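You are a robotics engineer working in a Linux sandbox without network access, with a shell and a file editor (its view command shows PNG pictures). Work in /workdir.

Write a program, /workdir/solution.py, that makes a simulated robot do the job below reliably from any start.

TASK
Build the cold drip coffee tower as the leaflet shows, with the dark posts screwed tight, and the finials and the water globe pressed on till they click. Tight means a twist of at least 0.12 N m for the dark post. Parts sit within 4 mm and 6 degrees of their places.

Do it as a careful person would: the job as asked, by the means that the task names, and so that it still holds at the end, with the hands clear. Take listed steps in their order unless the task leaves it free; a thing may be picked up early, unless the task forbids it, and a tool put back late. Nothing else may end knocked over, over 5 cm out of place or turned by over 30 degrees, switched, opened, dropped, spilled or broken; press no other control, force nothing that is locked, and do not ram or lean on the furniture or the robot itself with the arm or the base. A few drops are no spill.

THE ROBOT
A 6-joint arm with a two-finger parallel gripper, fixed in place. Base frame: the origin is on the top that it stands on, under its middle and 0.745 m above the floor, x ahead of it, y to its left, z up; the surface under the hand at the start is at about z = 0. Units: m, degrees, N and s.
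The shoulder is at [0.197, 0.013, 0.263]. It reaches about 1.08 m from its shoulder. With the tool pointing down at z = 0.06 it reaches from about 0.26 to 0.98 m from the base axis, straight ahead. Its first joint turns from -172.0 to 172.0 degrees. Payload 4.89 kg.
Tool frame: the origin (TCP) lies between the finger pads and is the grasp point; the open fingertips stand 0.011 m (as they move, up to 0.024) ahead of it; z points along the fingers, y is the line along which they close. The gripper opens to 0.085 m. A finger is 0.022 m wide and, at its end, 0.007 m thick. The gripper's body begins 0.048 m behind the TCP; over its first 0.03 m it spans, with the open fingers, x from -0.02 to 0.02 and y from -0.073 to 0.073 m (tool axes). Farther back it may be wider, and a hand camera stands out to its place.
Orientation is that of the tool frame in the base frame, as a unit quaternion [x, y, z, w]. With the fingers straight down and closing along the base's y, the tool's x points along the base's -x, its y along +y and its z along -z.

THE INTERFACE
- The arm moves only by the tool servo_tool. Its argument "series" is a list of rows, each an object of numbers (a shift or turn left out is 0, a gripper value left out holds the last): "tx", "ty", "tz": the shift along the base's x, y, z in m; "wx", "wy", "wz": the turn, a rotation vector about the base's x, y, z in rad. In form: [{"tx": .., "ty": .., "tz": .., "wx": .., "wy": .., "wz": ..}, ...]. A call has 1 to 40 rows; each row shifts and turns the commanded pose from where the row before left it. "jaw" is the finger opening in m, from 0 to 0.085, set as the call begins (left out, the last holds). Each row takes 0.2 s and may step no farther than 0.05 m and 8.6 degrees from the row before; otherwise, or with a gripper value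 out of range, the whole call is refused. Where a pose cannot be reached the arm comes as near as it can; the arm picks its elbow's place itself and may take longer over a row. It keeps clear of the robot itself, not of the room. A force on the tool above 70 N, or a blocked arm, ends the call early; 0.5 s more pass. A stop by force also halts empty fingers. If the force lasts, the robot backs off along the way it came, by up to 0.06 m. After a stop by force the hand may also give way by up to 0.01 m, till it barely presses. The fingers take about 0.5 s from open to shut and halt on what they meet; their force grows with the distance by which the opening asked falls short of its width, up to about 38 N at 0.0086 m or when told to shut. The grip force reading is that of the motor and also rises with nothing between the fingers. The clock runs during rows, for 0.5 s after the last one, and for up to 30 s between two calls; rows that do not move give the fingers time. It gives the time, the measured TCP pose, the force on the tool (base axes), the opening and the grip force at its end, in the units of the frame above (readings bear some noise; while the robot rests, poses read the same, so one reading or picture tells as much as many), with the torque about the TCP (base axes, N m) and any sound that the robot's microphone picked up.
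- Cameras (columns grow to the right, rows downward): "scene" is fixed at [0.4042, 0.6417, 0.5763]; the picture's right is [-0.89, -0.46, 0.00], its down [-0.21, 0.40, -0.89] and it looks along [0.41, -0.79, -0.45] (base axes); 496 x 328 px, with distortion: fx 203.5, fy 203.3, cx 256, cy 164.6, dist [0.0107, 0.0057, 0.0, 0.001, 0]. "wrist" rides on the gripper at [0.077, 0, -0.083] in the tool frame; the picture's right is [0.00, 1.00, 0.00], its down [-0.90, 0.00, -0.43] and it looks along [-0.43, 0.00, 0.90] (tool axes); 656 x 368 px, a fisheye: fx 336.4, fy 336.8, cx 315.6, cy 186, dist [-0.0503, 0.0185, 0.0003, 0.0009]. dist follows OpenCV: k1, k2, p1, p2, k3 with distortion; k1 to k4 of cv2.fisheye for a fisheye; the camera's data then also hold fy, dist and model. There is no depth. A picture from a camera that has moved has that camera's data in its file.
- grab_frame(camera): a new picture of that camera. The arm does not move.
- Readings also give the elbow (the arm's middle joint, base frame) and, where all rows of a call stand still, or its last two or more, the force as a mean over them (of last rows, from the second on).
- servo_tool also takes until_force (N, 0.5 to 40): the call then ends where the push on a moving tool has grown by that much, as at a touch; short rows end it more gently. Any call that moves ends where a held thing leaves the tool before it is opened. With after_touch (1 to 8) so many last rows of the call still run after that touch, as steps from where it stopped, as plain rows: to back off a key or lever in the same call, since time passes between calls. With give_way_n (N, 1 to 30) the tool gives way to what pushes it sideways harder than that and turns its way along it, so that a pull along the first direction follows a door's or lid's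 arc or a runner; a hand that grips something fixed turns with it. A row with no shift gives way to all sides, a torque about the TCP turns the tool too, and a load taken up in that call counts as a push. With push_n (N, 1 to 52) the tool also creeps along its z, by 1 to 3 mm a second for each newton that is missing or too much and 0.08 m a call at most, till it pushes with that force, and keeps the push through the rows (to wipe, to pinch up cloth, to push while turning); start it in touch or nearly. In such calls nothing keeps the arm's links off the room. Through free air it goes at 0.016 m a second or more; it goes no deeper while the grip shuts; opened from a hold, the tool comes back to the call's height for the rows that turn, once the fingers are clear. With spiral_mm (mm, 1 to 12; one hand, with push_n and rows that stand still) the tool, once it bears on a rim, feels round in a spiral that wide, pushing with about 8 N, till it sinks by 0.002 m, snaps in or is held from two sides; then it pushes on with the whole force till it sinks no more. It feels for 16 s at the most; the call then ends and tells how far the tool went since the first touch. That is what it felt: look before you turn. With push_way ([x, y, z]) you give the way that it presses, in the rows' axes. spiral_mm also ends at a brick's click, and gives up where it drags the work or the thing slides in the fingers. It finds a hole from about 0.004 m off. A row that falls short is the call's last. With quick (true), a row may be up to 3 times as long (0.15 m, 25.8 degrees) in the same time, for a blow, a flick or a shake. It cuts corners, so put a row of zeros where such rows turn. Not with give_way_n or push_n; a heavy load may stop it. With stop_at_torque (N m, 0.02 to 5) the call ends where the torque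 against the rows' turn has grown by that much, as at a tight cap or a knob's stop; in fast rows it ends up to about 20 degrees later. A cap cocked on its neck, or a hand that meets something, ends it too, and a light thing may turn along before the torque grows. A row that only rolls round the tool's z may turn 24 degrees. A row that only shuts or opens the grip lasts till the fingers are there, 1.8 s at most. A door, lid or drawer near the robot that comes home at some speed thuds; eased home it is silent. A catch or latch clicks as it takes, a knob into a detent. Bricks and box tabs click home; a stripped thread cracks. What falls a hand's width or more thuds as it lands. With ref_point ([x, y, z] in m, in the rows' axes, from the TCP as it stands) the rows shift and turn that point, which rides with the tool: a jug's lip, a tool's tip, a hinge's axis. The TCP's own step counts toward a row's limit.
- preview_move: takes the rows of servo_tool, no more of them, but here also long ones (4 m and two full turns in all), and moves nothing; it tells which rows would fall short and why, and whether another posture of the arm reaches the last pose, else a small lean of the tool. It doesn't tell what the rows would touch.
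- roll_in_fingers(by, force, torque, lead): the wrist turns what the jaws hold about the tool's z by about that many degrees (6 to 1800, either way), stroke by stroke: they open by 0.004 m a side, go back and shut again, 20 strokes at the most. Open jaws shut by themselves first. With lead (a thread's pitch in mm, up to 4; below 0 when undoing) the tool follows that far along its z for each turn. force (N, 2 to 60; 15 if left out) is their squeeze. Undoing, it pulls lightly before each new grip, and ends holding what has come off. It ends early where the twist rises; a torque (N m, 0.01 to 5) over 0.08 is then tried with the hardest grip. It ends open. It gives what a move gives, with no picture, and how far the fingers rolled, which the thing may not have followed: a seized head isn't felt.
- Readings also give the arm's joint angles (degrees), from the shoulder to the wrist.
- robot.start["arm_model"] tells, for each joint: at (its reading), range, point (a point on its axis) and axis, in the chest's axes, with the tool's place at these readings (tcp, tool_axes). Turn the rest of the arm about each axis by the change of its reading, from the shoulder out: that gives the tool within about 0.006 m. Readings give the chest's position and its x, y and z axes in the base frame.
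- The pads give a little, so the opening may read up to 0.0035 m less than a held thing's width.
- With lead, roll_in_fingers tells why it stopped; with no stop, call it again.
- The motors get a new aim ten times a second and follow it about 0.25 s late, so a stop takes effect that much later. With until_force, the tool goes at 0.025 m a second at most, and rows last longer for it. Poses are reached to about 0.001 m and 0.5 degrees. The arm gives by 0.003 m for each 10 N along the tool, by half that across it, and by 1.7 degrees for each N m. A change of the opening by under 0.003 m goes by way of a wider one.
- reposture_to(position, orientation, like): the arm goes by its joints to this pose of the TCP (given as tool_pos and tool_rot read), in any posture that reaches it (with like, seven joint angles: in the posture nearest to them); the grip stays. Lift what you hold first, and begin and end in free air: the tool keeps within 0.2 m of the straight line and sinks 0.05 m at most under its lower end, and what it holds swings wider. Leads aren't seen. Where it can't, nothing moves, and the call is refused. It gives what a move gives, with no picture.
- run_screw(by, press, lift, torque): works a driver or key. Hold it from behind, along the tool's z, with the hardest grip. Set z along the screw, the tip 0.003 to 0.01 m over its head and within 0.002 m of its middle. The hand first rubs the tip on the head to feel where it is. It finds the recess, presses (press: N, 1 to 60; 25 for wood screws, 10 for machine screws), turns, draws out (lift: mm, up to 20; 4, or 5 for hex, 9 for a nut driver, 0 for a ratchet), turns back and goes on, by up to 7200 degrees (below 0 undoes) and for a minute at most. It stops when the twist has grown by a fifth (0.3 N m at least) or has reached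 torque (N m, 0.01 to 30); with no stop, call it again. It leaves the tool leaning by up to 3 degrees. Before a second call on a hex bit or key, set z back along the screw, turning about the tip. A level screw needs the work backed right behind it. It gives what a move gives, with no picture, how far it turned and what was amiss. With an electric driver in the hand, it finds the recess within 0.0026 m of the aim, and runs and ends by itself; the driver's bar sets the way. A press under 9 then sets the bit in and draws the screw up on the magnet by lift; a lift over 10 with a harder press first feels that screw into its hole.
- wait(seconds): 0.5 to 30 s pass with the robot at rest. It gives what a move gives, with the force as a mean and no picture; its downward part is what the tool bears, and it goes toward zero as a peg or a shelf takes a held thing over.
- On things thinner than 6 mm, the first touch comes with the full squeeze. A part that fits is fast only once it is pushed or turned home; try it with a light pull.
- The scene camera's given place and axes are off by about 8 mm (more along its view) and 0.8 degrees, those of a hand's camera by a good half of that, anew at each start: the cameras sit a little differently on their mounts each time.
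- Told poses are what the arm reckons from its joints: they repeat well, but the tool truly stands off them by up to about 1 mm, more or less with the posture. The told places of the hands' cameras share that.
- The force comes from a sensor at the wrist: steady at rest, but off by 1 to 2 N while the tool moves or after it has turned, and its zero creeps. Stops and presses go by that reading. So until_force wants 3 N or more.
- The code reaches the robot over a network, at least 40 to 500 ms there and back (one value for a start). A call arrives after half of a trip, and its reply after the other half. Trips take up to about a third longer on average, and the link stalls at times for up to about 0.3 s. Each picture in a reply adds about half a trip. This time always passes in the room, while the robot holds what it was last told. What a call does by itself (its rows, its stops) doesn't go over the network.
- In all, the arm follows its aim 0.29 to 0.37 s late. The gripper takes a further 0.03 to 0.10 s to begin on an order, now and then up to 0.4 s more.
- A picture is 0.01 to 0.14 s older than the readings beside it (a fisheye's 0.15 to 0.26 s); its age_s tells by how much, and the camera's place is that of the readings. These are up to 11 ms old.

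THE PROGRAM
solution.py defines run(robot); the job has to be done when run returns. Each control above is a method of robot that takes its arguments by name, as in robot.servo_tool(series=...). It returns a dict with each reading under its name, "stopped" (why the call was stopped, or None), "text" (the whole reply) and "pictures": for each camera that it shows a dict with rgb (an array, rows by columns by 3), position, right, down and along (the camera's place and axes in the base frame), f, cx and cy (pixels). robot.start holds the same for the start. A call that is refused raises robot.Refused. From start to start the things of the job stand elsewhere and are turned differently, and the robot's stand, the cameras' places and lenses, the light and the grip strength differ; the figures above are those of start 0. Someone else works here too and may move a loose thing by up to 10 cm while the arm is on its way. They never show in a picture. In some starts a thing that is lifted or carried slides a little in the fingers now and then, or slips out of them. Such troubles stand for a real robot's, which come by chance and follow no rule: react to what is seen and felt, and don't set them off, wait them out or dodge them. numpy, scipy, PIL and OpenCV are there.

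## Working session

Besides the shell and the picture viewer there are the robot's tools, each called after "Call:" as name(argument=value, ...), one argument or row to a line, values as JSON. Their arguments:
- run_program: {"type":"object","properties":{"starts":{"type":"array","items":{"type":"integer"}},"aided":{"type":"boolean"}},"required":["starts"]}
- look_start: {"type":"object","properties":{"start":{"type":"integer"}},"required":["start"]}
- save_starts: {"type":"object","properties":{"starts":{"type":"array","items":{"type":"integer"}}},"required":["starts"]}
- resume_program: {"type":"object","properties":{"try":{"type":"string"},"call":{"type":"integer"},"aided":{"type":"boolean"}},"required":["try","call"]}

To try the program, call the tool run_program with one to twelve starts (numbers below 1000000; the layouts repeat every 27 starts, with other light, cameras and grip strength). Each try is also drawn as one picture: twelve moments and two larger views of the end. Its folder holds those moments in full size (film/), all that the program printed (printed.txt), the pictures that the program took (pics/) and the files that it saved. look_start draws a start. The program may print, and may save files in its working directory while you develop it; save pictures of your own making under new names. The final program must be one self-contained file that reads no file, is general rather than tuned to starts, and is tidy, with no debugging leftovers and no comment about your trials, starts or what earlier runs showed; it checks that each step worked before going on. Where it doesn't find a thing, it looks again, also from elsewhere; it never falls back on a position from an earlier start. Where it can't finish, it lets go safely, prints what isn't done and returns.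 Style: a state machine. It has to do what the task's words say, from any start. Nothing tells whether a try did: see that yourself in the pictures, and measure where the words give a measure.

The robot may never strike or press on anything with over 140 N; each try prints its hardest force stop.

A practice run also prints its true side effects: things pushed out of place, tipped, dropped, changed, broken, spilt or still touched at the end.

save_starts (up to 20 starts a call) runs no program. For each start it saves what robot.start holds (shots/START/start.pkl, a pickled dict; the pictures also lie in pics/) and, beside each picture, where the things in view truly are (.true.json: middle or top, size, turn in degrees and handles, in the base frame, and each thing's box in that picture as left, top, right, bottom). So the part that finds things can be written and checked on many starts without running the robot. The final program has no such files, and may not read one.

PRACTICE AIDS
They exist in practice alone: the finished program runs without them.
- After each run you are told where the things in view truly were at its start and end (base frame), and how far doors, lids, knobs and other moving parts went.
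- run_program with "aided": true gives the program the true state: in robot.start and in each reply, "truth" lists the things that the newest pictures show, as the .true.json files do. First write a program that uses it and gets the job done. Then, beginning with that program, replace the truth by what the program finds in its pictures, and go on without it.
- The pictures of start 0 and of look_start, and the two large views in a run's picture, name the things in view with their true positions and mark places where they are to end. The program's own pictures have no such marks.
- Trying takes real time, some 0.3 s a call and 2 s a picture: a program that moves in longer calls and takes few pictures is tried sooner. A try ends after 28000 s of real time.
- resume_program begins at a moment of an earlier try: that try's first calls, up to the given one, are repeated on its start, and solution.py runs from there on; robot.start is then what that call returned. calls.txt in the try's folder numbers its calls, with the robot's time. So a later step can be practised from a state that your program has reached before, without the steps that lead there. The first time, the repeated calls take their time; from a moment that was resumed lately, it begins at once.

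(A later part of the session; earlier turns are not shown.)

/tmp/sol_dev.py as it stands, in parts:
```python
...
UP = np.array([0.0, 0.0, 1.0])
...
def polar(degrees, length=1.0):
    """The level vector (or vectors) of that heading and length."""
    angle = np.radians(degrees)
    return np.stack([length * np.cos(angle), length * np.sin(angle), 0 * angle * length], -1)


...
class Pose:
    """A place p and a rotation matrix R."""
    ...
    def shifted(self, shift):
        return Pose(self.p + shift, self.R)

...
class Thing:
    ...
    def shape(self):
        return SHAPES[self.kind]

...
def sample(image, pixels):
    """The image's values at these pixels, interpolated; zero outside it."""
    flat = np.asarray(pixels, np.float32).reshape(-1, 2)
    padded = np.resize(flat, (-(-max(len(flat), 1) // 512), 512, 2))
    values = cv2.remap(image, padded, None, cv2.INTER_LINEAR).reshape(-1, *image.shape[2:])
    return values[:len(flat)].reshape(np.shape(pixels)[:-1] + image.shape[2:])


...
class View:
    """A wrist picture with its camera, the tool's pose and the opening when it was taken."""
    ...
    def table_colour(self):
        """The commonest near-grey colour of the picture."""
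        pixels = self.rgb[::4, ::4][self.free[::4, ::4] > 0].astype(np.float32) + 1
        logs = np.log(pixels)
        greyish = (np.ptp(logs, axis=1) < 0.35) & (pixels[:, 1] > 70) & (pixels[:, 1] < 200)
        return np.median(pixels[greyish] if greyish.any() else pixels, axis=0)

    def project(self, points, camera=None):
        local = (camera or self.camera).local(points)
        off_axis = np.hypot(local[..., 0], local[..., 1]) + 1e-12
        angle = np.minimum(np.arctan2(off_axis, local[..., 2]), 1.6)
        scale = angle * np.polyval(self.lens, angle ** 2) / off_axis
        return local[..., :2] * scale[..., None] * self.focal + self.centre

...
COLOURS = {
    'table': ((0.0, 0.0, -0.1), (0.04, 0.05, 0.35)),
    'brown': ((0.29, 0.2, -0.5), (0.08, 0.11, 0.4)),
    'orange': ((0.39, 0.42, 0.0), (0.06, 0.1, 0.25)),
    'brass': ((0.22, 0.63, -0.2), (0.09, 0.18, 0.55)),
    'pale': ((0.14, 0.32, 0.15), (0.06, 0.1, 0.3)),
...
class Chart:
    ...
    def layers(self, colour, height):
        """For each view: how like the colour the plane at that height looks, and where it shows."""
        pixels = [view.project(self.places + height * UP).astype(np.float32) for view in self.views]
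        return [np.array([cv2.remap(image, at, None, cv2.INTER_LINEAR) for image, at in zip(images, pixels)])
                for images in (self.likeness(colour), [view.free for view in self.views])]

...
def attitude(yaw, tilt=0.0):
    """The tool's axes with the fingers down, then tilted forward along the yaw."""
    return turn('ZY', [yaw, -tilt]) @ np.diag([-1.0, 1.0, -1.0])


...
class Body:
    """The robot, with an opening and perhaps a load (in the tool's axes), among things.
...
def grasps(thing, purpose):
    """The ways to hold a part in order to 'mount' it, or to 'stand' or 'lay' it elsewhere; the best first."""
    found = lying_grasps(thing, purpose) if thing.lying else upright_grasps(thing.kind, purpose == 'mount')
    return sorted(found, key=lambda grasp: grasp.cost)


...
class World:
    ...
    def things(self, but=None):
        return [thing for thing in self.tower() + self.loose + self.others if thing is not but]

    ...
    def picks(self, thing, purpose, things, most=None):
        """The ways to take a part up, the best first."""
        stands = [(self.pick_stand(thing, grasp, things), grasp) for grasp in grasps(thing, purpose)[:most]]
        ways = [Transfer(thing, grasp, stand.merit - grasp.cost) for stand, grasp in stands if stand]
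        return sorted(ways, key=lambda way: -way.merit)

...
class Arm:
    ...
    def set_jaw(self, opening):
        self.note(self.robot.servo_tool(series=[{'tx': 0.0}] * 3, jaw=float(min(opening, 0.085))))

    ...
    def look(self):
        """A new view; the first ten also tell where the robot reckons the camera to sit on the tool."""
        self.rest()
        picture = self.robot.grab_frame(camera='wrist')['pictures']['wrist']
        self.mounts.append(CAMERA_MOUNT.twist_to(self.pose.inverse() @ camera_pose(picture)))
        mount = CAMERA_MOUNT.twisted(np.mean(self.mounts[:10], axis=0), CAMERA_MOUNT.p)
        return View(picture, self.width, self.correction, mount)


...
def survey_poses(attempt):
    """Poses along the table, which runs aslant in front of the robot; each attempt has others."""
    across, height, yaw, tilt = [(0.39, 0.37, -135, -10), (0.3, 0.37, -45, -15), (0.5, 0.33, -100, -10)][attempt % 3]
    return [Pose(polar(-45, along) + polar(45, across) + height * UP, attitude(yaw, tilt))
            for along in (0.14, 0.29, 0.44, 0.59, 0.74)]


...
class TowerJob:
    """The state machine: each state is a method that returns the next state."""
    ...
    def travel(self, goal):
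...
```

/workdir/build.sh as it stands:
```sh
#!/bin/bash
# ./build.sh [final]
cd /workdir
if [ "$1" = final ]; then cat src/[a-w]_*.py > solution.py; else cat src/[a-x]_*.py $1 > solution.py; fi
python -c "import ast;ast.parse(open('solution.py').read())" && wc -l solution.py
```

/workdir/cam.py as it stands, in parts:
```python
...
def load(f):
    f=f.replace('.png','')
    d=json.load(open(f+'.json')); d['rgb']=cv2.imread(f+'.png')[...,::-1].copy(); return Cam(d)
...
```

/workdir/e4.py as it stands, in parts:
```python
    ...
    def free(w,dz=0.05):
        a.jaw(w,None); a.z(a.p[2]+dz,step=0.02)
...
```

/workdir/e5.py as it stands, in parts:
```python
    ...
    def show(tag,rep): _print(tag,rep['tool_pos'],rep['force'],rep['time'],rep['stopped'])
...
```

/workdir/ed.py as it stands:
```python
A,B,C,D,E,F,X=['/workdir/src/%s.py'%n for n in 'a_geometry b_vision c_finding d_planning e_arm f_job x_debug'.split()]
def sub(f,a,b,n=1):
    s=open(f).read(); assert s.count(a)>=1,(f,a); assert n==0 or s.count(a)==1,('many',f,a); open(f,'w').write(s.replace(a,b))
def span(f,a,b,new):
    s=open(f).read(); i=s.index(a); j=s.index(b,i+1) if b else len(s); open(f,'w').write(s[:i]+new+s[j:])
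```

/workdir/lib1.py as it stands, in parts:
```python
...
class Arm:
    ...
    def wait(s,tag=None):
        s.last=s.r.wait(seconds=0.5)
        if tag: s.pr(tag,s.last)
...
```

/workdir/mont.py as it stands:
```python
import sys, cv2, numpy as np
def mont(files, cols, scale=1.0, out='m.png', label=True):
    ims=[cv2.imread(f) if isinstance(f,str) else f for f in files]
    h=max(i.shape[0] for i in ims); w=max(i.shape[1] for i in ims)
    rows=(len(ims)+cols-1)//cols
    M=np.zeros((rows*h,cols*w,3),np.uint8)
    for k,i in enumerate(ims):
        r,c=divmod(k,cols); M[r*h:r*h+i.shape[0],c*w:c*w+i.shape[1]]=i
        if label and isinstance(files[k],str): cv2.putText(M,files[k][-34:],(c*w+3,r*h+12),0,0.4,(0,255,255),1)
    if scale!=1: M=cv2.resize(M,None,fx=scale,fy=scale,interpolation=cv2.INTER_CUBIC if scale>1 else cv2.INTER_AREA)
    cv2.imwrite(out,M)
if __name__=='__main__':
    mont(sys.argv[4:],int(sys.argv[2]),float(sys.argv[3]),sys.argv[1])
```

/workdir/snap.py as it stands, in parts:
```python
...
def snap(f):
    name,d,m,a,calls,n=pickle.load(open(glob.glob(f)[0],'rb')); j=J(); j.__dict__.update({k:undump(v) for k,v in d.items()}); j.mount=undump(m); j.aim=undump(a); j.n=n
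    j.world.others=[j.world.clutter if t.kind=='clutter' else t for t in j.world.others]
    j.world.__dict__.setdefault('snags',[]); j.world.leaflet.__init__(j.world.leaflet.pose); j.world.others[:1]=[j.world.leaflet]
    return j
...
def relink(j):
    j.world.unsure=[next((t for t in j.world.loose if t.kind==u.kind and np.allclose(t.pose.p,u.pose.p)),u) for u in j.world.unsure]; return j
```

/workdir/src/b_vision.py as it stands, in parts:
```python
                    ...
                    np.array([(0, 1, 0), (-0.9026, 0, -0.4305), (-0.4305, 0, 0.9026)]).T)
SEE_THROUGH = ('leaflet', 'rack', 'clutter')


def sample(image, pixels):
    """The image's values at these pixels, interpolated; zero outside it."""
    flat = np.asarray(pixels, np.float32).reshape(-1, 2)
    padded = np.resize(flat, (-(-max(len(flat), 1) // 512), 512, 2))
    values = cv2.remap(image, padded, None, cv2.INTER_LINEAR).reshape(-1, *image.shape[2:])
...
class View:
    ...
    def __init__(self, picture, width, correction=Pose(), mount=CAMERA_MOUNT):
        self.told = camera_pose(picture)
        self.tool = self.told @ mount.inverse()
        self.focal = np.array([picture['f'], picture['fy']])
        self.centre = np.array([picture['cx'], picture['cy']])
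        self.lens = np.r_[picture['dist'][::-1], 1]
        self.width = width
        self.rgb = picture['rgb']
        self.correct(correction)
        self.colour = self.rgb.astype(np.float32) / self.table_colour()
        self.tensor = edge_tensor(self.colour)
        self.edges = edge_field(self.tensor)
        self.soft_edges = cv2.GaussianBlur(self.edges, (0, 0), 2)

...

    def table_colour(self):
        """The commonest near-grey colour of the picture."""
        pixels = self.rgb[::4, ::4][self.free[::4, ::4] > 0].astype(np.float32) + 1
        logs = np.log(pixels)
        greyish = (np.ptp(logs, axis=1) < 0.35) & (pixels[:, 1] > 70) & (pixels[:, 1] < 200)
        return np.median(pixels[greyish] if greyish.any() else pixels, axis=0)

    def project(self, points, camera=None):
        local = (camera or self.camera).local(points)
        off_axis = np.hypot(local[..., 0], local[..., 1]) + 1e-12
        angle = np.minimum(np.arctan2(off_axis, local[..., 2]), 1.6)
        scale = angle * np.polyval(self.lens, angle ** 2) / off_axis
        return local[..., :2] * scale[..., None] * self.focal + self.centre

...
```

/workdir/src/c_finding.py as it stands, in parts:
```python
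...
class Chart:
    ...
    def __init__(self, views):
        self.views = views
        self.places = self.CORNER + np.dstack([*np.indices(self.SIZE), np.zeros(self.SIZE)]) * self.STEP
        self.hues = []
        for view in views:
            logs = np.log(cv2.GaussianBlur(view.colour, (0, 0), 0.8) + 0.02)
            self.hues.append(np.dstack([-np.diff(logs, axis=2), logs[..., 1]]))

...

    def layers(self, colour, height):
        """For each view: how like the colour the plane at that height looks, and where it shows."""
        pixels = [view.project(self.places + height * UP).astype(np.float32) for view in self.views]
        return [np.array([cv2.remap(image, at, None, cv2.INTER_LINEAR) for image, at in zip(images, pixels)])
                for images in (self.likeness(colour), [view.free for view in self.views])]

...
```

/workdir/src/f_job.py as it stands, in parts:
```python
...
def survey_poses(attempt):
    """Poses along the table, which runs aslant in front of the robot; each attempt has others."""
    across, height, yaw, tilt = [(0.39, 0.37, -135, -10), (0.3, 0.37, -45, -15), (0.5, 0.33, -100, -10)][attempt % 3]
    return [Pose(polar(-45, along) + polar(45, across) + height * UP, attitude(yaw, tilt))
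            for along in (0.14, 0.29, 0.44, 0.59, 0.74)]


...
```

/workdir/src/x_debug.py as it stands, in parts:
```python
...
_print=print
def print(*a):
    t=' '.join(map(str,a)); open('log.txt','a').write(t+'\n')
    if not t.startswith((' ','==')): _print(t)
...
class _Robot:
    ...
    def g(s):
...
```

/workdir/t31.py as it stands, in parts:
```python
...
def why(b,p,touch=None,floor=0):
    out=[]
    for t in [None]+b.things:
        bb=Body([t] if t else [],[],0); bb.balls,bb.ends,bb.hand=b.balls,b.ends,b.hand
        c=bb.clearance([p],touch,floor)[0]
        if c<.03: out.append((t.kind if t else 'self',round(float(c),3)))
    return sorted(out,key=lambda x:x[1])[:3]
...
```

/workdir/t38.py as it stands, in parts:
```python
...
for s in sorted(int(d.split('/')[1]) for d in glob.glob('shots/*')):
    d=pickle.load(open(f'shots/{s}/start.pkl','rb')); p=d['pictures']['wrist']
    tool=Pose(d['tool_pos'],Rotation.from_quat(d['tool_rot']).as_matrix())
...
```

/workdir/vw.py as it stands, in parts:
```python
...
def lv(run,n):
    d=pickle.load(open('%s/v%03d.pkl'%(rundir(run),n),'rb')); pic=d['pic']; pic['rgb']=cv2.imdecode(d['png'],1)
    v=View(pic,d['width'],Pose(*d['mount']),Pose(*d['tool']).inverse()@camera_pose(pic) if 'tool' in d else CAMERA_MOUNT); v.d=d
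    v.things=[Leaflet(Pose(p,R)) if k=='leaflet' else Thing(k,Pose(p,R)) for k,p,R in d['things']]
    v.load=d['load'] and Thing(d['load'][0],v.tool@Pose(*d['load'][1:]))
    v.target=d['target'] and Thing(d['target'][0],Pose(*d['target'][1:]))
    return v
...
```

```bash
cd /workdir; awk '/== step 15/{f=1} f' runs/030_start113/log.txt | cut -c1-200 | sed 's/mount .*//' | grep -v "RECOVER\|SURVEY\|INSPECT\|fit.*base" | head -60
```

```text
== step 15 valve [0.988 -0.209 0.000] tilt 16 skew 0   call 466 t 991.2
    fit v79 valve x1 dof2 score 0.76 n124 d[-0.5 0.5 0.0] r[0.0 0.0 0.0] 
    fit v79 valve x1 dof2 score 0.76 n124 d[-0.5 0.5 0.0] r[0.0 0.0 0.0] 
    feel 6 from [-0.3 0.0 37.4] to [-0.1 -0.1 0.3] F [0.2, -0.1, -0.1] w 0.0504
    fit v80 valve x1 dof2 score 0.58 n103 d[0.3 1.5 0.0] r[0.0 0.0 0.0] 
    gripped 0.0275 40.7 load [9.2 -0.1 55.9]
   ! servo_tool thud stopped in row 11: the held thing left the tool; the commanded pose is now the measured one  [0.9, 0.9, 2.9] 0.0
CARRY: the valve is not in the fingers
   found 3 of 3 [] [('valve', '[0.788 -0.135 0.012]', 67, -179, 1.06)] 
   found 3 of 3 [] [('valve', '[0.788 -0.135 0.011]', 68, -179, 1.11)] 
== step 15 valve [0.812 -0.135 0.002] tilt -60 skew 0 spot [0.837 -0.134 0.002] lean 68 LYING 68 call 510 t 1058.1
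    fit v90 valve x1 dof3 score 0.70 n107 d[0.0 0.7 0.0] r[0.0 0.0 0.1] 
    fit v90 valve x1 dof3 score 0.70 n108 d[0.0 0.7 0.0] r[0.0 0.0 0.1] 
    feel 3 from [-0.3 0.3 14.5] to [-0.6 0.7 -0.1] F [0.0, 0.1, 0.3] w 0.0
    wipe [25.0 0.4 0.0] went [24.7 -0.8 -17.5] F [-0.1, 0.0, 0.3] None
    nudged ['[25.0 0.4 0.0]']
    fit v91 valve x1 dof3 score 0.01 n113 d[-3.7 2.3 0.0] r[0.0 0.0 -2.6] 
    fit v91 valve x1 dof3 score 0.71 n135 d[-11.6 -21.8 0.0] r[0.0 0.0 -18.4] 
== step 15 valve [0.813 -0.133 0.002] tilt 60 skew 0 spot [0.861 -0.148 0.002] lean 68 LYING 68 call 523 t 1090.0
    fit v92 valve x1 dof3 score 0.62 n87 d[-0.2 -0.2 0.0] r[0.0 0.0 -0.3] 
    fit v92 valve x1 dof3 score 0.63 n87 d[-0.3 -0.2 0.0] r[0.0 0.0 0.1] 
    feel 3 from [-0.3 0.3 15.7] to [0.5 0.4 1.7] F [-0.1, 0.2, -0.5] w 0.0
    wipe [47.7 -15.1 -0.0] went [46.9 -15.7 -21.4] F [-2.4, 1.2, 3.2] None
    nudged ['[47.7 -15.1 -0.0]']
    fit v93 valve x1 dof3 score 0.06 n132 d[0.5 -1.9 0.0] r[0.0 0.0 -0.4] 
    fit v93 valve x1 dof3 score 0.07 n140 d[1.2 -5.7 0.0] r[0.0 0.0 5.5] 
CHECK: the valve is not seen as it was
   found 3 of 3 [] [('valve', '[0.790 -0.126 0.012]', 67, 162, 1.08)] 
   found 3 of 3 [] [('valve', '[0.790 -0.127 0.011]', 68, 161, 1.09)] 
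== step 15 valve [0.813 -0.134 0.002] tilt 59 skew 0 spot [0.860 -0.150 0.002] lean 68 LYING 68 call 569 t 1164.2
    fit v103 valve x1 dof3 score 0.61 n90 d[-0.4 0.9 0.0] r[0.0 0.0 0.0] 
    fit v103 valve x1 dof3 score 0.62 n89 d[-0.6 0.8 0.0] r[0.0 0.0 1.3] 
    feel 3 from [-0.8 -0.3 14.8] to [0.5 -0.6 1.8] F [0.1, -0.3, 0.6] w 0.0
    wipe [47.4 -16.0 -0.0] went [46.4 -15.0 -21.8] F [-2.0, 1.0, 3.6] None
    nudged ['[47.4 -16.0 -0.0]']
    fit v104 valve x1 dof3 score 0.03 n132 d[0.7 -0.3 0.0] r[0.0 0.0 0.2] 
    fit v104 valve x1 dof3 score 0.08 n131 d[-1.2 -6.3 0.0] r[0.0 0.0 0.6] 
CHECK: the valve is not seen as it was
   found 3 of 3 [] [('valve', '[0.791 -0.127 0.012]', 67, 161, 1.07)] 
   found 3 of 3 [] [('valve', '[0.791 -0.127 0.011]', 69, 161, 1.1)] 
== step 15 valve [0.814 -0.135 0.002] tilt 65 skew 0 spot [0.861 -0.151 0.002] lean 69 LYING 69 call 617 t 1250.1
    fit v114 valve x1 dof3 score 0.66 n89 d[-0.2 0.6 0.0] r[0.0 0.0 1.7] 
    fit v114 valve x1 dof3 score 0.66 n89 d[-0.2 0.6 0.0] r[0.0 0.0 1.7] 
    feel 3 from [-0.2 0.1 14.9] to [0.5 0.7 1.8] F [-0.1, 0.2, -0.2] w 0.0
    wipe [47.3 -16.2 -0.0] went [47.4 -14.7 -21.3] F [-2.7, 1.0, 3.6] None
    nudged ['[47.3 -16.2 -0.0]']
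    fit v115 valve x1 dof3 score 0.06 n132 d[0.6 -2.2 0.0] r[0.0 0.0 0.1] 
    fit v115 valve x1 dof3 score 0.12 n133 d[-0.6 -6.2 0.0] r[0.0 0.0 -3.6] 
CHECK: the valve is not seen as it was
   found 3 of 3 [] [('valve', '[0.792 -0.128 0.011]', 69, 162, 1.07)] 
   found 3 of 3 [] [('valve', '[0.791 -0.128 0.011]', 69, 161, 1.11)] 
== step 15 valve [0.814 -0.136 0.002] tilt 64 skew 0 spot [0.862 -0.152 0.002] lean 69 LYING 69 call 664 t 1336.5
    fit v125 valve x1 dof3 score 0.67 n92 d[-0.3 0.7 0.0] r[0.0 0.0 1.3] 
    fit v125 valve x1 dof3 score 0.67 n92 d[-0.2 0.7 0.0] r[0.0 0.0 1.6] 
    feel 3 from [-0.3 -0.4 14.6] to [-0.5 -0.2 2.5] F [0.1, 0.2, 0.3] w 0.0
    wipe [47.4 -16.0 -0.0] went [47.8 -15.2 -22.0] F [-1.6, 1.4, 3.7] None
    nudged ['[47.4 -16.0 -0.0]']
    fit v126 valve x1 dof3 score 0.03 n132 d[1.2 0.4 0.0] r[0.0 0.0 0.5] 
    fit v126 valve x1 dof3 score 0.09 n140 d[-0.7 -5.3 0.0] r[0.0 0.0 5.3] 
CHECK: the valve is not seen as it was
```

```bash
cd /workdir && python vw.py 030_start113 86 90 92 93 z=1.1 && cat t31.py | head -30; cat snap.py
```

```text
from snap import *
def why(b,p,touch=None,floor=0):
    out=[]
    for t in [None]+b.things:
        bb=Body([t] if t else [],[],0); bb.balls,bb.ends,bb.hand=b.balls,b.ends,b.hand
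        c=bb.clearance([p],touch,floor)[0]
        if c<.03: out.append((t.kind if t else 'self',round(float(c),3)))
    return sorted(out,key=lambda x:x[1])[:3]
if __name__=='__main__':
    j=snap('runs/024_start4/s0287_C*'); w=j.world; g=[t for t in w.loose if t.kind=='glass'][0]
    print([(o.kind,round(float(o.distance(thing_balls(g)[:,:3]).min()),3)) for o in w.things(g) if o.distance(g.middle)<.15])
    for pu in('mount','stand','lay'):
        G=grasps(g,pu); print(pu,len(G),len(w.picks(g,pu,w.things(g))))
        for gr in G[:4]: p=g.pose@gr.hand; print('   ',show(p),why(Body(w.things(g),[],gr.opening),p,()))
    j=snap('runs/024_start17/s0589_S*'); w=j.world; b=Body(w.things(),[],.085); print(show(j.aim),why(b,j.aim),[show(p) for p in b.column(j.aim)])
    j=snap('runs/024_start17/s0587_S*'); print(show(j.aim))
    j=snap('runs/024_start12/s0629_R*'); print(show(j.aim), [show(s) for s in j.world.snags], show(j.stand))
    j=snap(sorted(glob.glob('runs/024_start12/s06[012]*_CARRY*'))[-1]); w=j.world; print(show(j.aim)); b=Body(w.things(),[],.028,j.load)
    st=w.seat_stand(w.done,Grasp(j.load.pose.inverse(),.028),w.things()).tool.shifted(UP*.052); print([show(p) for p in b.route(j.aim,st,0)])
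from dev import *
import sol_dev
def undump(o):
    if isinstance(o,list): return [undump(a) for a in o]
    if isinstance(o,dict) and o.get('#')=='img': return cv2.imdecode(o['png'],0)/1000
    if isinstance(o,dict) and '#' in o:
        c=getattr(sol_dev,o['#']); r=c.__new__(c); r.__dict__.update({k:undump(v) for k,v in o.items() if k!='#'}); return r
    return o
class J: pass
def snap(f):
    name,d,m,a,calls,n=pickle.load(open(glob.glob(f)[0],'rb')); j=J(); j.__dict__.update({k:undump(v) for k,v in d.items()}); j.mount=undump(m); j.aim=undump(a); j.n=n
    j.world.others=[j.world.clutter if t.kind=='clutter' else t for t in j.world.others]
    j.world.__dict__.setdefault('snags',[]); j.world.leaflet.__init__(j.world.leaflet.pose); j.world.others[:1]=[j.world.leaflet]
    return j
def show(p):
    l,roll,ok=posture(p.p[None],p.R[None])
    span=np.linalg.norm(l[0,15]-SHOULDER); ok=ok.round(3)
    return '%s yaw %.0f tilt %.0f roll %.0f span %.3f %s'%(p.p.round(3),p.yaw,np.degrees(np.arctan2(-p.R[2,0],-p.R[2,2])),roll[0],span,ok[0])
def relink(j):
    j.world.unsure=[next((t for t in j.world.loose if t.kind==u.kind and np.allclose(t.pose.p,u.pose.p)),u) for u in j.world.unsure]; return j
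```

View /workdir/pics/m1.png

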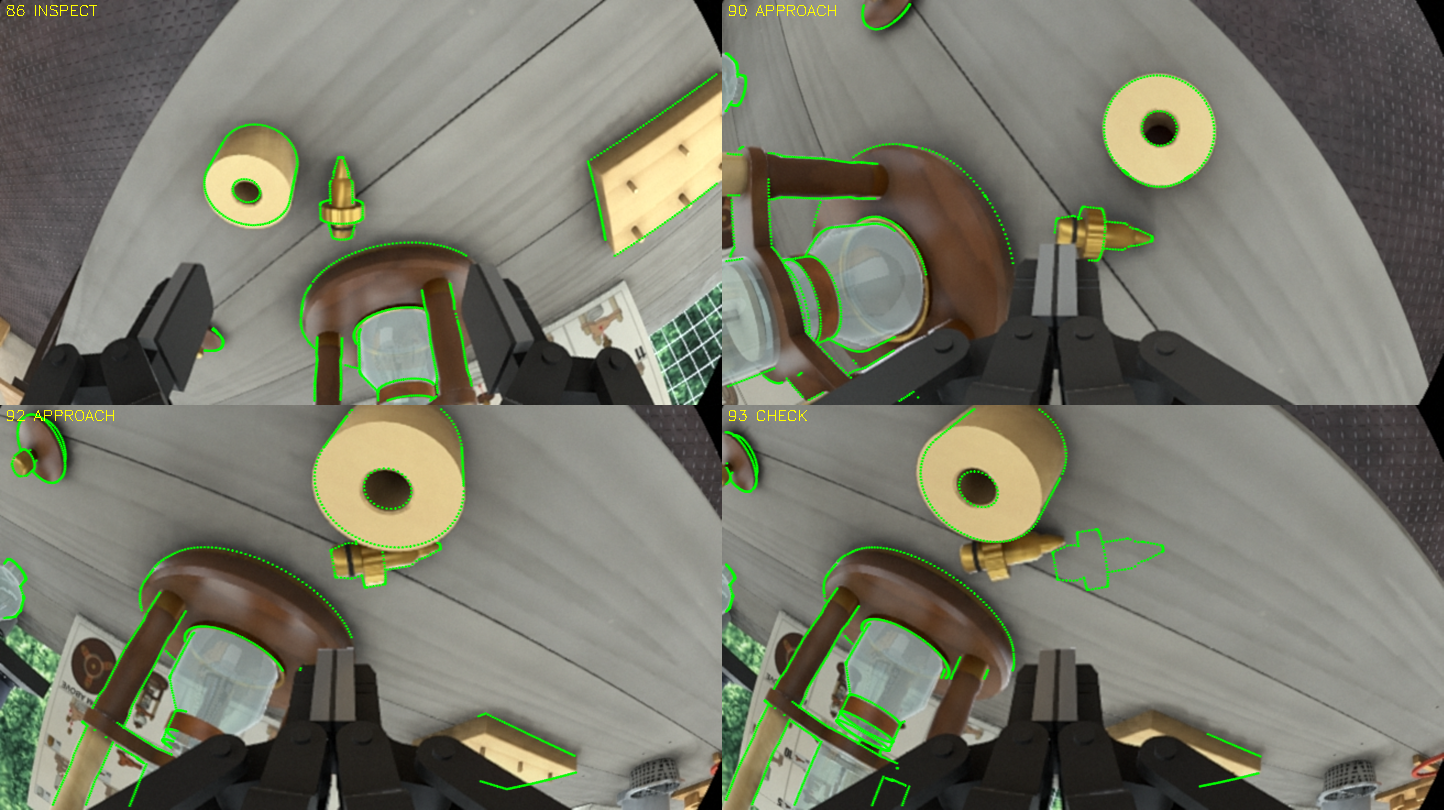

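```bash
cd /workdir && cat > t48.py <<'E'
from t31 import *
j=relink(snap('runs/030_start113/s0569_CHOOSE*')); w=j.world; g=[t for t in w.loose if t.kind=='valve'][0]
print(g.pose.p.round(3),g.pose.yaw,g.pose.lean,w.base.pose.p.round(3),len(w.snags))
for pu in('mount','stand','lay'):
    G=grasps(g,pu); print(pu,len(G),len(w.picks(g,pu,w.things(g))))
    for gr in G[:(30 if pu=='lay' else 3):3]: p=g.pose@gr.hand; print('   ',show(p),why(Body(w.things(g),[],gr.opening),p,()))
E
python t48.py
```

```text
[ 0.813 -0.134  0.002] 161.30368317839316 67.81416462104097 [ 0.652 -0.185  0.   ] 0
mount 11 0
    [ 0.765 -0.118  0.022] yaw 161 tilt -66 roll 179 span 0.497 -0.005 [('self', -1.0), ('base', -1.0), ('studs', -1.0)]
stand 17 0
    [ 0.765 -0.118  0.022] yaw 161 tilt -66 roll 179 span 0.497 -0.005 [('self', -1.0), ('base', -1.0), ('studs', -1.0)]
lay 84 0
    [ 0.775 -0.122  0.035] yaw 161 tilt 0 roll 178 span 0.613 -0.004 [('self', -1.0), ('base', -1.0), ('studs', -1.0)]
    [ 0.777 -0.122  0.035] yaw -19 tilt -6 roll -2 span 0.642 0.172 [('finial', -0.013), ('valve plate', -0.009), ('finial', -0.005)]
    [ 0.772 -0.121  0.035] yaw 161 tilt -12 roll 178 span 0.561 -0.004 [('self', -1.0), ('base', -1.0), ('studs', -1.0)]
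    [ 0.772 -0.121  0.035] yaw -19 tilt 12 roll -2 span 0.561 0.172 [('valve plate', -0.039), ('finial', -0.039), ('finial', -0.036)]
    [ 0.781 -0.124  0.034] yaw 161 tilt 18 roll 179 span 0.700 -0.005 [('self', -1.0), ('base', -1.0), ('studs', -1.0)]
    [ 0.784 -0.125  0.033] yaw -19 tilt -24 roll -1 span 0.730 0.085 [('block', -0.009), ('finial', -0.005), ('pale post', 0.009)]
    [ 0.768 -0.119  0.032] yaw 161 tilt -30 roll 178 span 0.502 -0.004 [('self', -1.0), ('base', -1.0), ('studs', -1.0)]
    [ 0.768 -0.119  0.032] yaw -19 tilt 30 roll -2 span 0.502 0.172 [('valve plate', -0.024), ('finial', -0.02), ('pale post', -0.017)]
    [ 0.788 -0.126  0.031] yaw 161 tilt 36 roll 179 span 0.789 -0.005 [('self', -1.0), ('base', -1.0), ('studs', -1.0)]
    [ 0.79  -0.127  0.029] yaw -19 tilt -42 roll -1 span 0.817 -0.002 [('self', -1.0), ('base', -1.0), ('studs', -1.0)]
```

```bash
cd /workdir && cat > t49.py <<'E'
from dev import *
import os
rows=[]
for d in sorted(glob.glob('shots/*')):
    if not os.path.exists(d+'/start.pkl'): continue
    s=pickle.load(open(d+'/start.pkl','rb')); p=s['pictures']['wrist']; v=View(p,0.085)
    px=v.rgb[v.free>0].astype(float); g=v.rgb[...,1].astype(np.float32)
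    noise=np.median(np.abs(cv2.Laplacian(g,-1)))
    rows.append((d[6:],v.rgb,np.median(px,0),(px.min(1)>250).mean(),noise))
rows.sort(key=lambda r:r[2][1])
print(len(rows),' '.join('%s:%d'%(r[0],r[2][1]) for r in rows))
sel=rows[:3]+rows[len(rows)//2:len(rows)//2+3]+rows[-6:]
ims=[]
for r in sel:
    im=r[1][...,::-1].copy(); cv2.putText(im,'%s %s'%(r[0],r[2].astype(int)),(5,25),0,0.9,(0,0,255),2); ims.append(im)
mont(ims,3,0.6,'pics/m1.png')
E
python t49.py
```

```text
67 6009:63 14:68 6006:69 6004:71 6008:71 2:72 5002:73 5005:74 5010:74 22:75 10:76 12:76 24:77 6016:77 5007:78 0:79 15:79 6002:79 5:82 54:82 18:83 4:83 5012:84 28:85 5016:85 6011:87 5003:89 20:90 5001:90 13:91 5017:92 8:92 5000:93 6:94 6007:94 11:96 5018:96 112:97 9:97 25:98 5006:100 5009:101 5019:103 3:105 5011:105 23:108 6014:108 19:109 27:109 5004:110 5015:110 6005:110 6015:110 6001:111 6010:111 6017:111 6000:112 6013:114 21:116 6018:116 16:117 6003:118 17:121 5014:122 7:122 26:123 1:124
```

View /workdir/pics/m1.png

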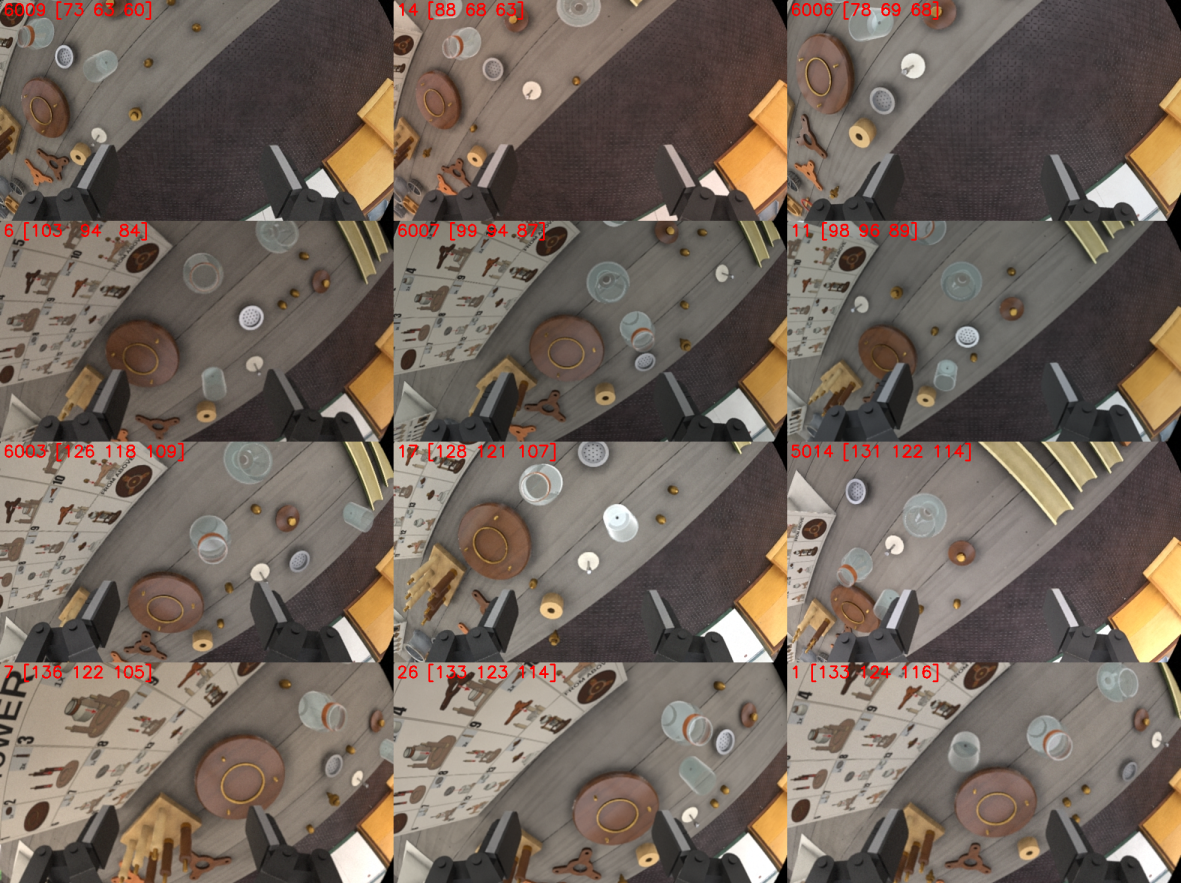

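```bash
cd /workdir && cat > t50.py <<'E'
from dev import *
from vw import lv
import os
for d in sorted(glob.glob('runs/029*')+glob.glob('runs/030*')+glob.glob('runs/021*')):
    o=[]
    for n in (1,2,3,4,5,8,11,13,30,60):
        if os.path.exists(d+'/v%03d.pkl'%n):
            x=pickle.load(open(d+'/v%03d.pkl'%n,'rb')); rgb=cv2.imdecode(x['png'],1)
            px=rgb[::4,::4].reshape(-1,3).astype(float)+1; gy=px[(np.ptp(np.log(px),axis=1)<.35)&(px[:,1]>75)]
            o.append('%3d'%np.median(gy[:,1]))
    print(d[5:],' '.join(o))
E
python t50.py
```

```text
021_start10 137 160 157 148 149 146 156 144 136 143
021_start12 134 135 142 141 140 142 114 125 131 146
021_start13 117 133 130 149 141 116 126 133 126 135
021_start14 136 152 161 147 146 137 138 132 145 149
021_start15 121 145 158 155 165 141 142 125 137 141
021_start16 126 146 147 145 144 153 136 128 132 124
021_start2 132 152 145 148 146 144 137 141 141 146
021_start3 124 153 142 149 147 152 126 126 133 137
021_start4 136 160 159 153 154 144 163 155 150 153
021_start6 115 132 133 135 134 136 124 127 128 121
021_start7 129 137 154 143 152 140 137 122 136 129
021_start9 125 127 127 137 137 140 137 124 121 118
029_start100 127 134 129 148 130 131 128 127 129 120
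029_start101 131 154 157 149 145 143 149 164 153 175
029_start102 129 162 161 162 162 144 154 137 134 142
029_start103 135 135 151 153 152 150 134 132 136 138
029_start104 130 149 137 144 142 134 138 123 128 135
029_start105 129 155 146 152 151 136 135 137 131 146
029_start106 110 143 149 131 132 132 141 142 144 130
029_start107 132 153 140 141 152 135 135 143 136 130
029_start108 131 135 142 141 138 129 128 138 145 118
029_start109 130 148 142 144 142 137 135 142 125 140
029_start110 140 139 147 139 143 139 141 140 144 131
029_start111 100 129 132 124 123 131 121 126 127 133
030_start112 200 212 208 226 225
030_start113 144 151 156 147 156 143 135 121 141 155
030_start114 138 161 142 143 144 154 140 137 143 141
030_start115 140 156 156 154 176 153 151 149 154 142
030_start116 113 127 123 126 125 118 112 122 120 110
030_start117 130 169 166 152 171 150 160 146 147 143
030_start118 140 152 147 164 142 130 137 157 135 147
030_start119 122 149 154 157 139 146 146 141 146 129
030_start120 134 136 134 141 144 136 139 132 148 127
030_start121 124 157 151 149 148 146 153 141 133 121
030_start122 127 140 137 145 141 147 144 140 132 137
030_start123 124 131 131 153 129 135 126 134 138 123
```

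```bash
cd /workdir && ls runs/030_start112/pics runs/030_start112/film | head -40; cat runs/030_start112/pics/*wrist*.json | head -c 700; python - <<'E'
import cv2,numpy as np
a=cv2.imread('runs/030_start112/film.png'); b=cv2.imread('shots/112/pics/000_wrist.png')
a=cv2.resize(a,None,fx=.75,fy=.75); b=cv2.resize(b,None,fx=.7,fy=.7)
o=np.zeros((a.shape[0],a.shape[1]+b.shape[1],3),np.uint8); o[:,:a.shape[1]]=a; o[:b.shape[0],a.shape[1]:]=b; cv2.imwrite('pics/m1.png',o)
E
```

```text
runs/030_start112/film:
00_0s.png
01_6s.png
02_17s.png
03_22s.png
04_40s.png
05_46s.png
06_57s.png
07_63s.png
08_75s.png
09_81s.png
10_92s.png
11_96s.png

runs/030_start112/pics:
000_scene.json
000_scene.png
000_wrist.json
000_wrist.png
005_wrist.json
005_wrist.png
008_wrist.json
008_wrist.png
012_wrist.json
012_wrist.png
016_wrist.json
016_wrist.png
019_wrist.json
019_wrist.png
{"position": [0.4896, 0.2953, 0.3624], "right": [-0.0005, 1.0, -0.0008], "down": [0.9022, 0.0007, 0.4314], "along": [0.4314, -0.0005, -0.9022], "f": 336.4, "cx": 315.6, "cy": 186.0, "fy": 336.8, "dist": [-0.0503, 0.0185, 0.0003, 0.0009], "model": "fisheye", "age_s": 0.207}{"position": [0.4177, 0.2204, 0.4653], "right": [0.7062, -0.708, -0.0008], "down": [-0.6831, -0.6816, 0.2622], "along": [-0.1862, -0.1847, -0.965], "f": 336.4, "cx": 315.6, "cy": 186.0, "fy": 336.8, "dist": [-0.0503, 0.0185, 0.0003, 0.0009], "model": "fisheye", "age_s": 0.225}{"position": [0.5242, 0.1131, 0.4646], "right": [0.7062, -0.708, -0.0011], "down": [-0.683, -0.6816, 0.2626], "along": [-0.1866, -0.1847, -0.9649], "f
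```

View /workdir/pics/m1.png

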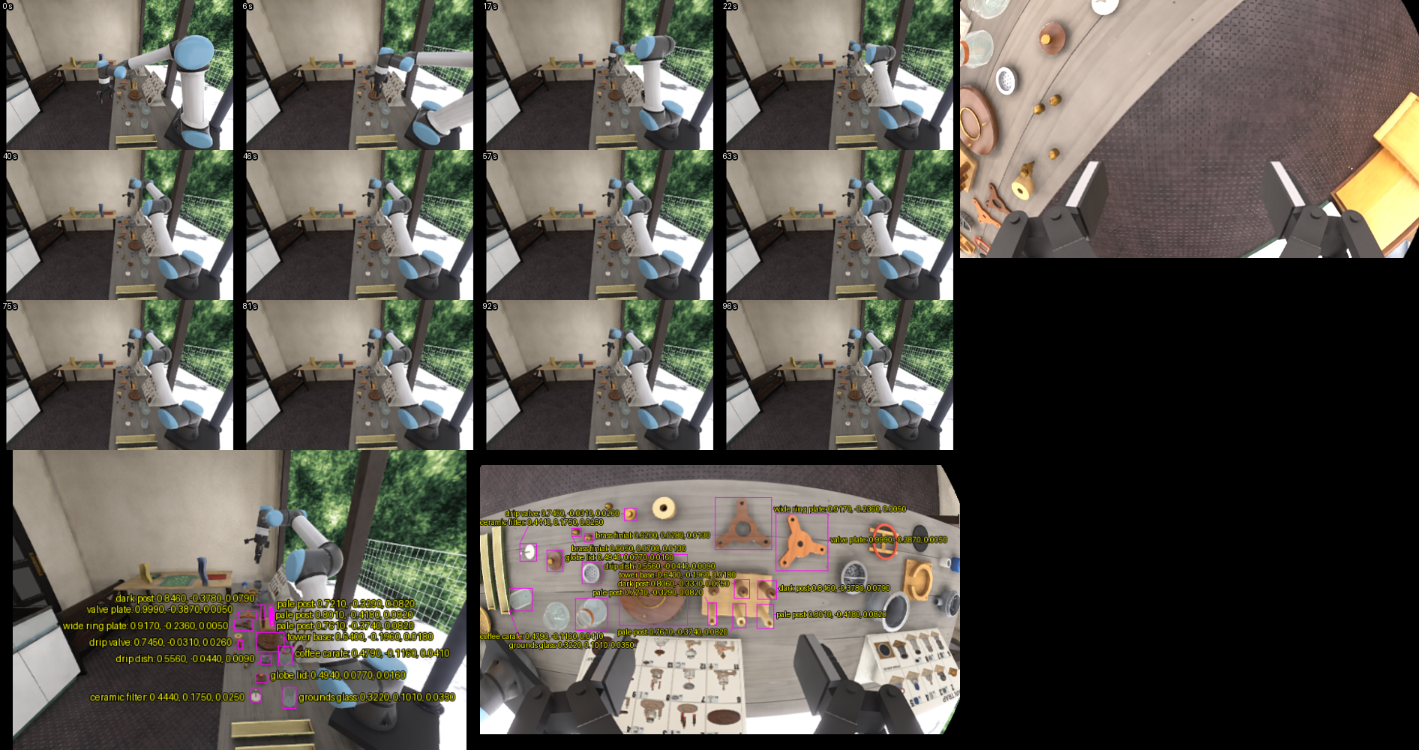

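```bash
cd /workdir && cat > t51.py <<'E'
from dev import *
import os
rows=[]
al,ac=np.meshgrid(np.arange(0.1,.9,.01),np.arange(.3,.55,.01)); P=(polar(-45)*al[...,None]+polar(45)*ac[...,None]).reshape(-1,3)
for d in sorted(glob.glob('shots/*')):
    if not os.path.exists(d+'/start.pkl'): continue
    s=pickle.load(open(d+'/start.pkl','rb')); v=View(s['pictures']['wrist'],0.085)
    u=v.project(P); ok=sample(v.free,u)>.99
    if ok.sum()>30: rows.append((np.median(sample(v.rgb,u[ok])[:,1]),d[6:],v.rgb.mean()))
rows.sort(); print(' '.join('%s:%d/%d'%(b,a,c) for a,b,c in rows))
E
python t51.py
cat > e6.py <<'E'
def run(robot):
    j=TowerJob(robot); a=j.arm; j.arm.set_jaw(0.085)
    def br(tag):
        p=robot.grab_frame(camera='wrist')['pictures']['wrist']; rgb=p['rgb']
        px=rgb[::4,::4].reshape(-1,3).astype(float)+1; gy=px[(np.ptp(np.log(px),axis=1)<.35)&(px[:,1]>75)]
        _print('%s:%d/%d'%(tag,np.median(gy[:,1]),rgb.mean()),end=' ')
    br('start'); S=survey_poses(0)
    j.travel(S[2]); br('arrived')
    for i in range(4): br('again')
    for t in (2,5,10,30,30): robot.wait(seconds=t); br('w%d'%t)
    j.travel(S[3]); br('next'); j.travel(S[2]); br('back')
    j.lowest=.2; j.travel(S[2].shifted(-.1*UP)); br('low'); br('low')
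    j.travel(S[2].shifted(.2*UP)); br('high'); br('high'); j.travel(S[2]); br('back')
E
./build.sh e6.py
```

```text
24:70/115 2:71/95 5005:71/71 6008:72/110 6004:73/78 0:75/119 5007:75/77 5010:75/74 10:76/81 22:76/95 15:77/112 6002:79/82 8:79/119 54:81/83 5003:82/92 5016:89/102 4:92/104 6007:94/90 20:95/86 5000:95/85 6:95/89 9:95/95 5009:97/99 6011:100/78 11:103/86 6017:103/113 3:104/99 5006:106/96 5019:106/96 6015:106/109 6001:108/102 6014:108/105 6009:109/82 5001:110/84 5004:110/106 13:113/87 6010:113/105 12:114/94 6003:115/110 6013:115/109 23:116/98 14:117/91 6006:117/90 1:119/120 16:119/108 28:119/100 5011:119/98 6005:119/104 7:119/116 19:120/101 26:122/121 5018:123/96 5002:124/97 6016:124/98 25:125/99 5:125/115 18:126/100 21:127/107 6000:127/102 5012:128/94 17:130/111 5015:130/114 6018:131/109 5017:133/105 5014:139/117 27:147/112 112:170/126
2179 solution.py
```

Call:
run_program(
  starts=[112],
)

```text
start 112: the program ran to its end; ended at 106 s after 31 calls; force stops 0; side effects: none; picture: runs/032_start112/film.png
truly, at the start (base frame, m): tower base middle [0.64, -0.196, 0.018], turned 120.0 degrees; pale post middle [0.801, -0.418, 0.082], turned 132.0 degrees; pale post middle [0.761, -0.374, 0.082], turned 132.0 degrees; pale post middle [0.721, -0.329, 0.082], turned 132.0 degrees; coffee carafe middle [0.479, -0.116, 0.041], turned 134.0 degrees; wide ring plate middle [0.917, -0.236, 0.005], turned -42.0 degrees; grounds glass middle [0.322, 0.101, 0.035], turned -104.0 degrees; ceramic filter middle [0.444, 0.175, 0.025], turned 22.0 degrees; drip dish middle [0.556, -0.044, 0.009], turned -79.0 degrees; valve plate middle [0.999, -0.387, 0.005], turned -144.0 degrees; drip valve middle [0.745, -0.031, 0.026], turned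 -161.0 degrees; globe lid middle [0.494, 0.077, 0.016], turned -104.0 degrees; dark post middle [0.846, -0.378, 0.079], turned 132.0 degrees; brass finial middle [0.605, 0.07, 0.013], turned 167.0 degrees; dark post middle [0.806, -0.333, 0.079], turned 132.0 degrees; brass finial middle [0.62, 0.028, 0.013], turned 177.0 degrees
truly, at the end (base frame, m): tower base middle [0.64, -0.196, 0.018], turned 120.0 degrees; pale post middle [0.801, -0.418, 0.082], turned 132.0 degrees; pale post middle [0.761, -0.374, 0.082], turned 132.0 degrees; pale post middle [0.721, -0.329, 0.082], turned 132.0 degrees; coffee carafe middle [0.479, -0.116, 0.041], turned 134.0 degrees; wide ring plate middle [0.917, -0.236, 0.005], turned -42.0 degrees; grounds glass middle [0.322, 0.101, 0.035], turned -104.0 degrees; ceramic filter middle [0.444, 0.175, 0.025], turned 22.0 degrees; drip dish middle [0.556, -0.044, 0.009], turned -79.0 degrees; valve plate middle [0.999, -0.387, 0.005], turned -144.0 degrees; drip valve middle [0.745, -0.031, 0.026], turned -161.0 degrees; globe lid middle [0.494, 0.077, 0.016], turned -104.0 degrees; dark post middle [0.846, -0.378, 0.079], turned 132.0 degrees; brass finial middle [0.605, 0.07, 0.013], turned 167.0 degrees; dark post middle [0.806, -0.333, 0.079], turned 132.0 degrees; brass finial middle [0.62, 0.028, 0.013], turned 177.0 degrees
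start:104/136 arrived:174/152 again:183/160 again:183/159 again:178/155 again:165/144 w2:179/156 w5:188/164 w10:174/151 w30:185/161 w30:176/154 next:181/157 back:175/153 low:180/155 low:186/160 high:183/166 high:174/158 back:174/152
```

```bash
cd /workdir && ./build.sh >/dev/null; cat dev.py | head -30; python - <<'E'
from ed import *
sub(B,"""SEE_THROUGH = ('leaflet', 'rack', 'clutter')
""","""SEE_THROUGH = ('leaflet', 'rack', 'clutter')


def on_table(along, across):
    \"\"\"A place given along and across the table, which runs aslant in front of the robot.\"\"\"
    return polar(-45, along) + polar(45, across)
""")
sub(B,"""        self.colour = self.rgb.astype(np.float32) / self.table_colour()
""","""        self.white = 255 / self.table_colour()
        self.colour = self.rgb * (self.white / 255)
""")
span(B,"    def table_colour(self):","    def project(self","""    def table_colour(self):
        \"\"\"The middling near-grey colour along the middle of the table.\"\"\"
        spots = self.project(on_table(*np.mgrid[0:1:0.008, 0.2:0.45:0.008]))
        pixels = np.float32(sample(self.rgb, spots[sample(self.free, spots) > 0.99])) + 1
        greyish = pixels[np.ptp(np.log(pixels), axis=1) < 0.35]
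        return np.median(greyish, axis=0) if len(greyish) > 20 else np.float32([140, 140, 140])

""")
sub(F,'''    """Poses along the table, which runs aslant in front of the robot; each attempt has others."""''','''    """Poses along the table; each attempt has others."""''')
sub(F,"""    return [Pose(polar(-45, along) + polar(45, across) + height * UP, attitude(yaw, tilt))
            for along in (0.14, 0.29, 0.44, 0.59, 0.74)]""","""    return [Pose(on_table(along, across) + height * UP, attitude(yaw, tilt))
            for along in (0.14, 0.29, 0.44, 0.59, 0.74)]""")
span(C,"        self.hues = []","    def layers(self","""        self.logs = [np.log(cv2.GaussianBlur(view.colour, (0, 0), 0.8) + 0.02) for view in views]

    def likeness(self, colour):
        \"\"\"For each view, how like the colour each pixel looks, given that bright channels are clipped.\"\"\"
        (red, blue, level), spread = np.float32(COLOURS[colour])
        tint, images = np.float32([red, 0, -blue]), []
        for logs, view in zip(self.logs, self.views):
            clipped = logs > np.log(0.96 * view.white + 0.02)
            shade = np.maximum((logs - tint).max(2), level * clipped.all(2) - 9 * ~clipped.all(2))
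            logs = np.where(clipped, shade[..., None] + tint, logs) - tint
            misses = np.dstack([np.diff(logs, axis=2), logs[..., 1] - level]) / spread
            images.append(np.exp(-(misses ** 2).sum(2) / 3) * view.free)
        return images

""")
E
cat > t52.py <<'E'
# table colour: new against old
from dev import *
from vw import lv
import os
def old(v):
    pixels = v.rgb[::4, ::4][v.free[::4, ::4] > 0].astype(np.float32) + 1; logs = np.log(pixels)
    greyish = (np.ptp(logs, axis=1) < 0.35) & (pixels[:, 1] > 70) & (pixels[:, 1] < 200)
    return np.median(pixels[greyish] if greyish.any() else pixels, axis=0)
R={}
for d in sorted(glob.glob('runs/029*'))[::2]+['runs/030_start113']:
    for n in list(range(1,11))+list(range(11,90,3)):
        if os.path.exists(d+'/v%03d.pkl'%n):
            v=lv(d,n); r=np.log(v.table_colour()/old(v)); R.setdefault(v.d['state'],[]).append([r[0]-r[1],r[1]-r[2],r[1]])
for k,a in R.items(): print(k,len(a),np.mean(a,0).round(3),np.min(a,0).round(2),np.max(a,0).round(2))
print([lv('030_start112',n).table_colour() for n in range(1,6)])
E
python t52.py
```

```text
import glob,pickle,json,sys,time
src=''.join(open(f).read() for f in sorted(glob.glob('/workdir/src/[a-w]_*.py')))
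open('/tmp/sol_dev.py','w').write(src); sys.path.insert(0,'/tmp')
from sol_dev import *
from mont import mont
NAMES={'tower base':'base','coffee carafe':'carafe','wide ring plate':'ring plate','grounds glass':'glass','ceramic filter':'filter','drip dish':'dish','drip valve':'valve','globe lid':'lid','brass finial':'finial','water globe':'globe'}
def true_pose(t):
    k=NAMES.get(t['name'],t['name']); p=np.array([*t['centre'][:2],t['foot_top_z'][0]]); yaw=t['yaw']+90
    if 'plate' in k: p=p-polar(yaw,0.016)
    return k,standing(p,yaw)
def loadv(f,corr=Pose()):
    d=pickle.load(open(f,'rb')); v=View(d.get('pic',d),d['last']['width'] if 'last' in d else 0.085,corr); v.truth=d.get('truth'); return v
SURV=sorted(glob.glob('runs/012_*')+glob.glob('runs/017_*'),key=lambda d:int(d.split('start')[1]))
def survey(d,corr=Pose()): return [loadv(f'{d}/{n}{i}.pkl',corr) for n in('sv','cal') for i in range(5)]
def truths(views):
    s={}
    for v in views:
        for t in v.truth or []: s[(t['name'],tuple(t['centre']))]=true_pose(t)
    return list(s.values())
def crop(view,items,size=None,zoom=5,others=(),mask=False,centre=None):
    px=[view.project(view.outline(t,list(others))[0]) for t in items]
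    a=np.vstack(px) if centre is None else None
    if centre is None:
        if not len(a): return np.zeros((10,10,3),np.uint8)
        centre=(a.max(0)+a.min(0))/2; size=size or int(np.ptp(a,axis=0).max()+16)
    o=np.round(np.array(centre)-size/2).astype(int); zoom=zoom if zoom<50 else zoom/size
    rgb=view.rgb[...,::-1].copy()
    if mask: rgb[view.free==0]=rgb[view.free==0]//2+np.array([60,0,0],np.uint8)
    M=np.array([[zoom,0,-o[0]*zoom],[0,zoom,-o[1]*zoom]],float); im=cv2.warpAffine(rgb,M,(int(size*zoom),)*2,flags=cv2.INTER_CUBIC)
    for q in px:
SURVEY 43 [ 0.001  0.004 -0.007] [-0.01 -0.01 -0.05] [0.01 0.01 0.03]
CALIBRATE 35 [ 0.006  0.001 -0.015] [-0.01 -0.01 -0.15] [0.05 0.02 0.05]
APPROACH 48 [ 0.005  0.006 -0.   ] [-0.01 -0.01 -0.09] [0.07 0.02 0.12]
CHECK 46 [ 0.006  0.002 -0.029] [-0.04 -0.02 -0.17] [0.05 0.01 0.15]
SET_DOWN 1 [-0.002 -0.003  0.151] [-0.   -0.    0.15] [-0.   -0.    0.15]
GRASP 39 [0.004 0.002 0.003] [-0.03 -0.02 -0.11] [0.04 0.02 0.11]
AIM 40 [ 0.009  0.001 -0.072] [-0.02 -0.01 -0.2 ] [0.08 0.02 0.12]
INSPECT 5 [ 0.003 -0.    -0.004] [-0.01 -0.01 -0.05] [0.01 0.01 0.02]
[array([220., 201., 184.], dtype=float32), array([233., 212., 195.], dtype=float32), array([227., 207., 191.], dtype=float32), array([248., 227., 208.], dtype=float32), array([248., 228., 209.], dtype=float32)]
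```

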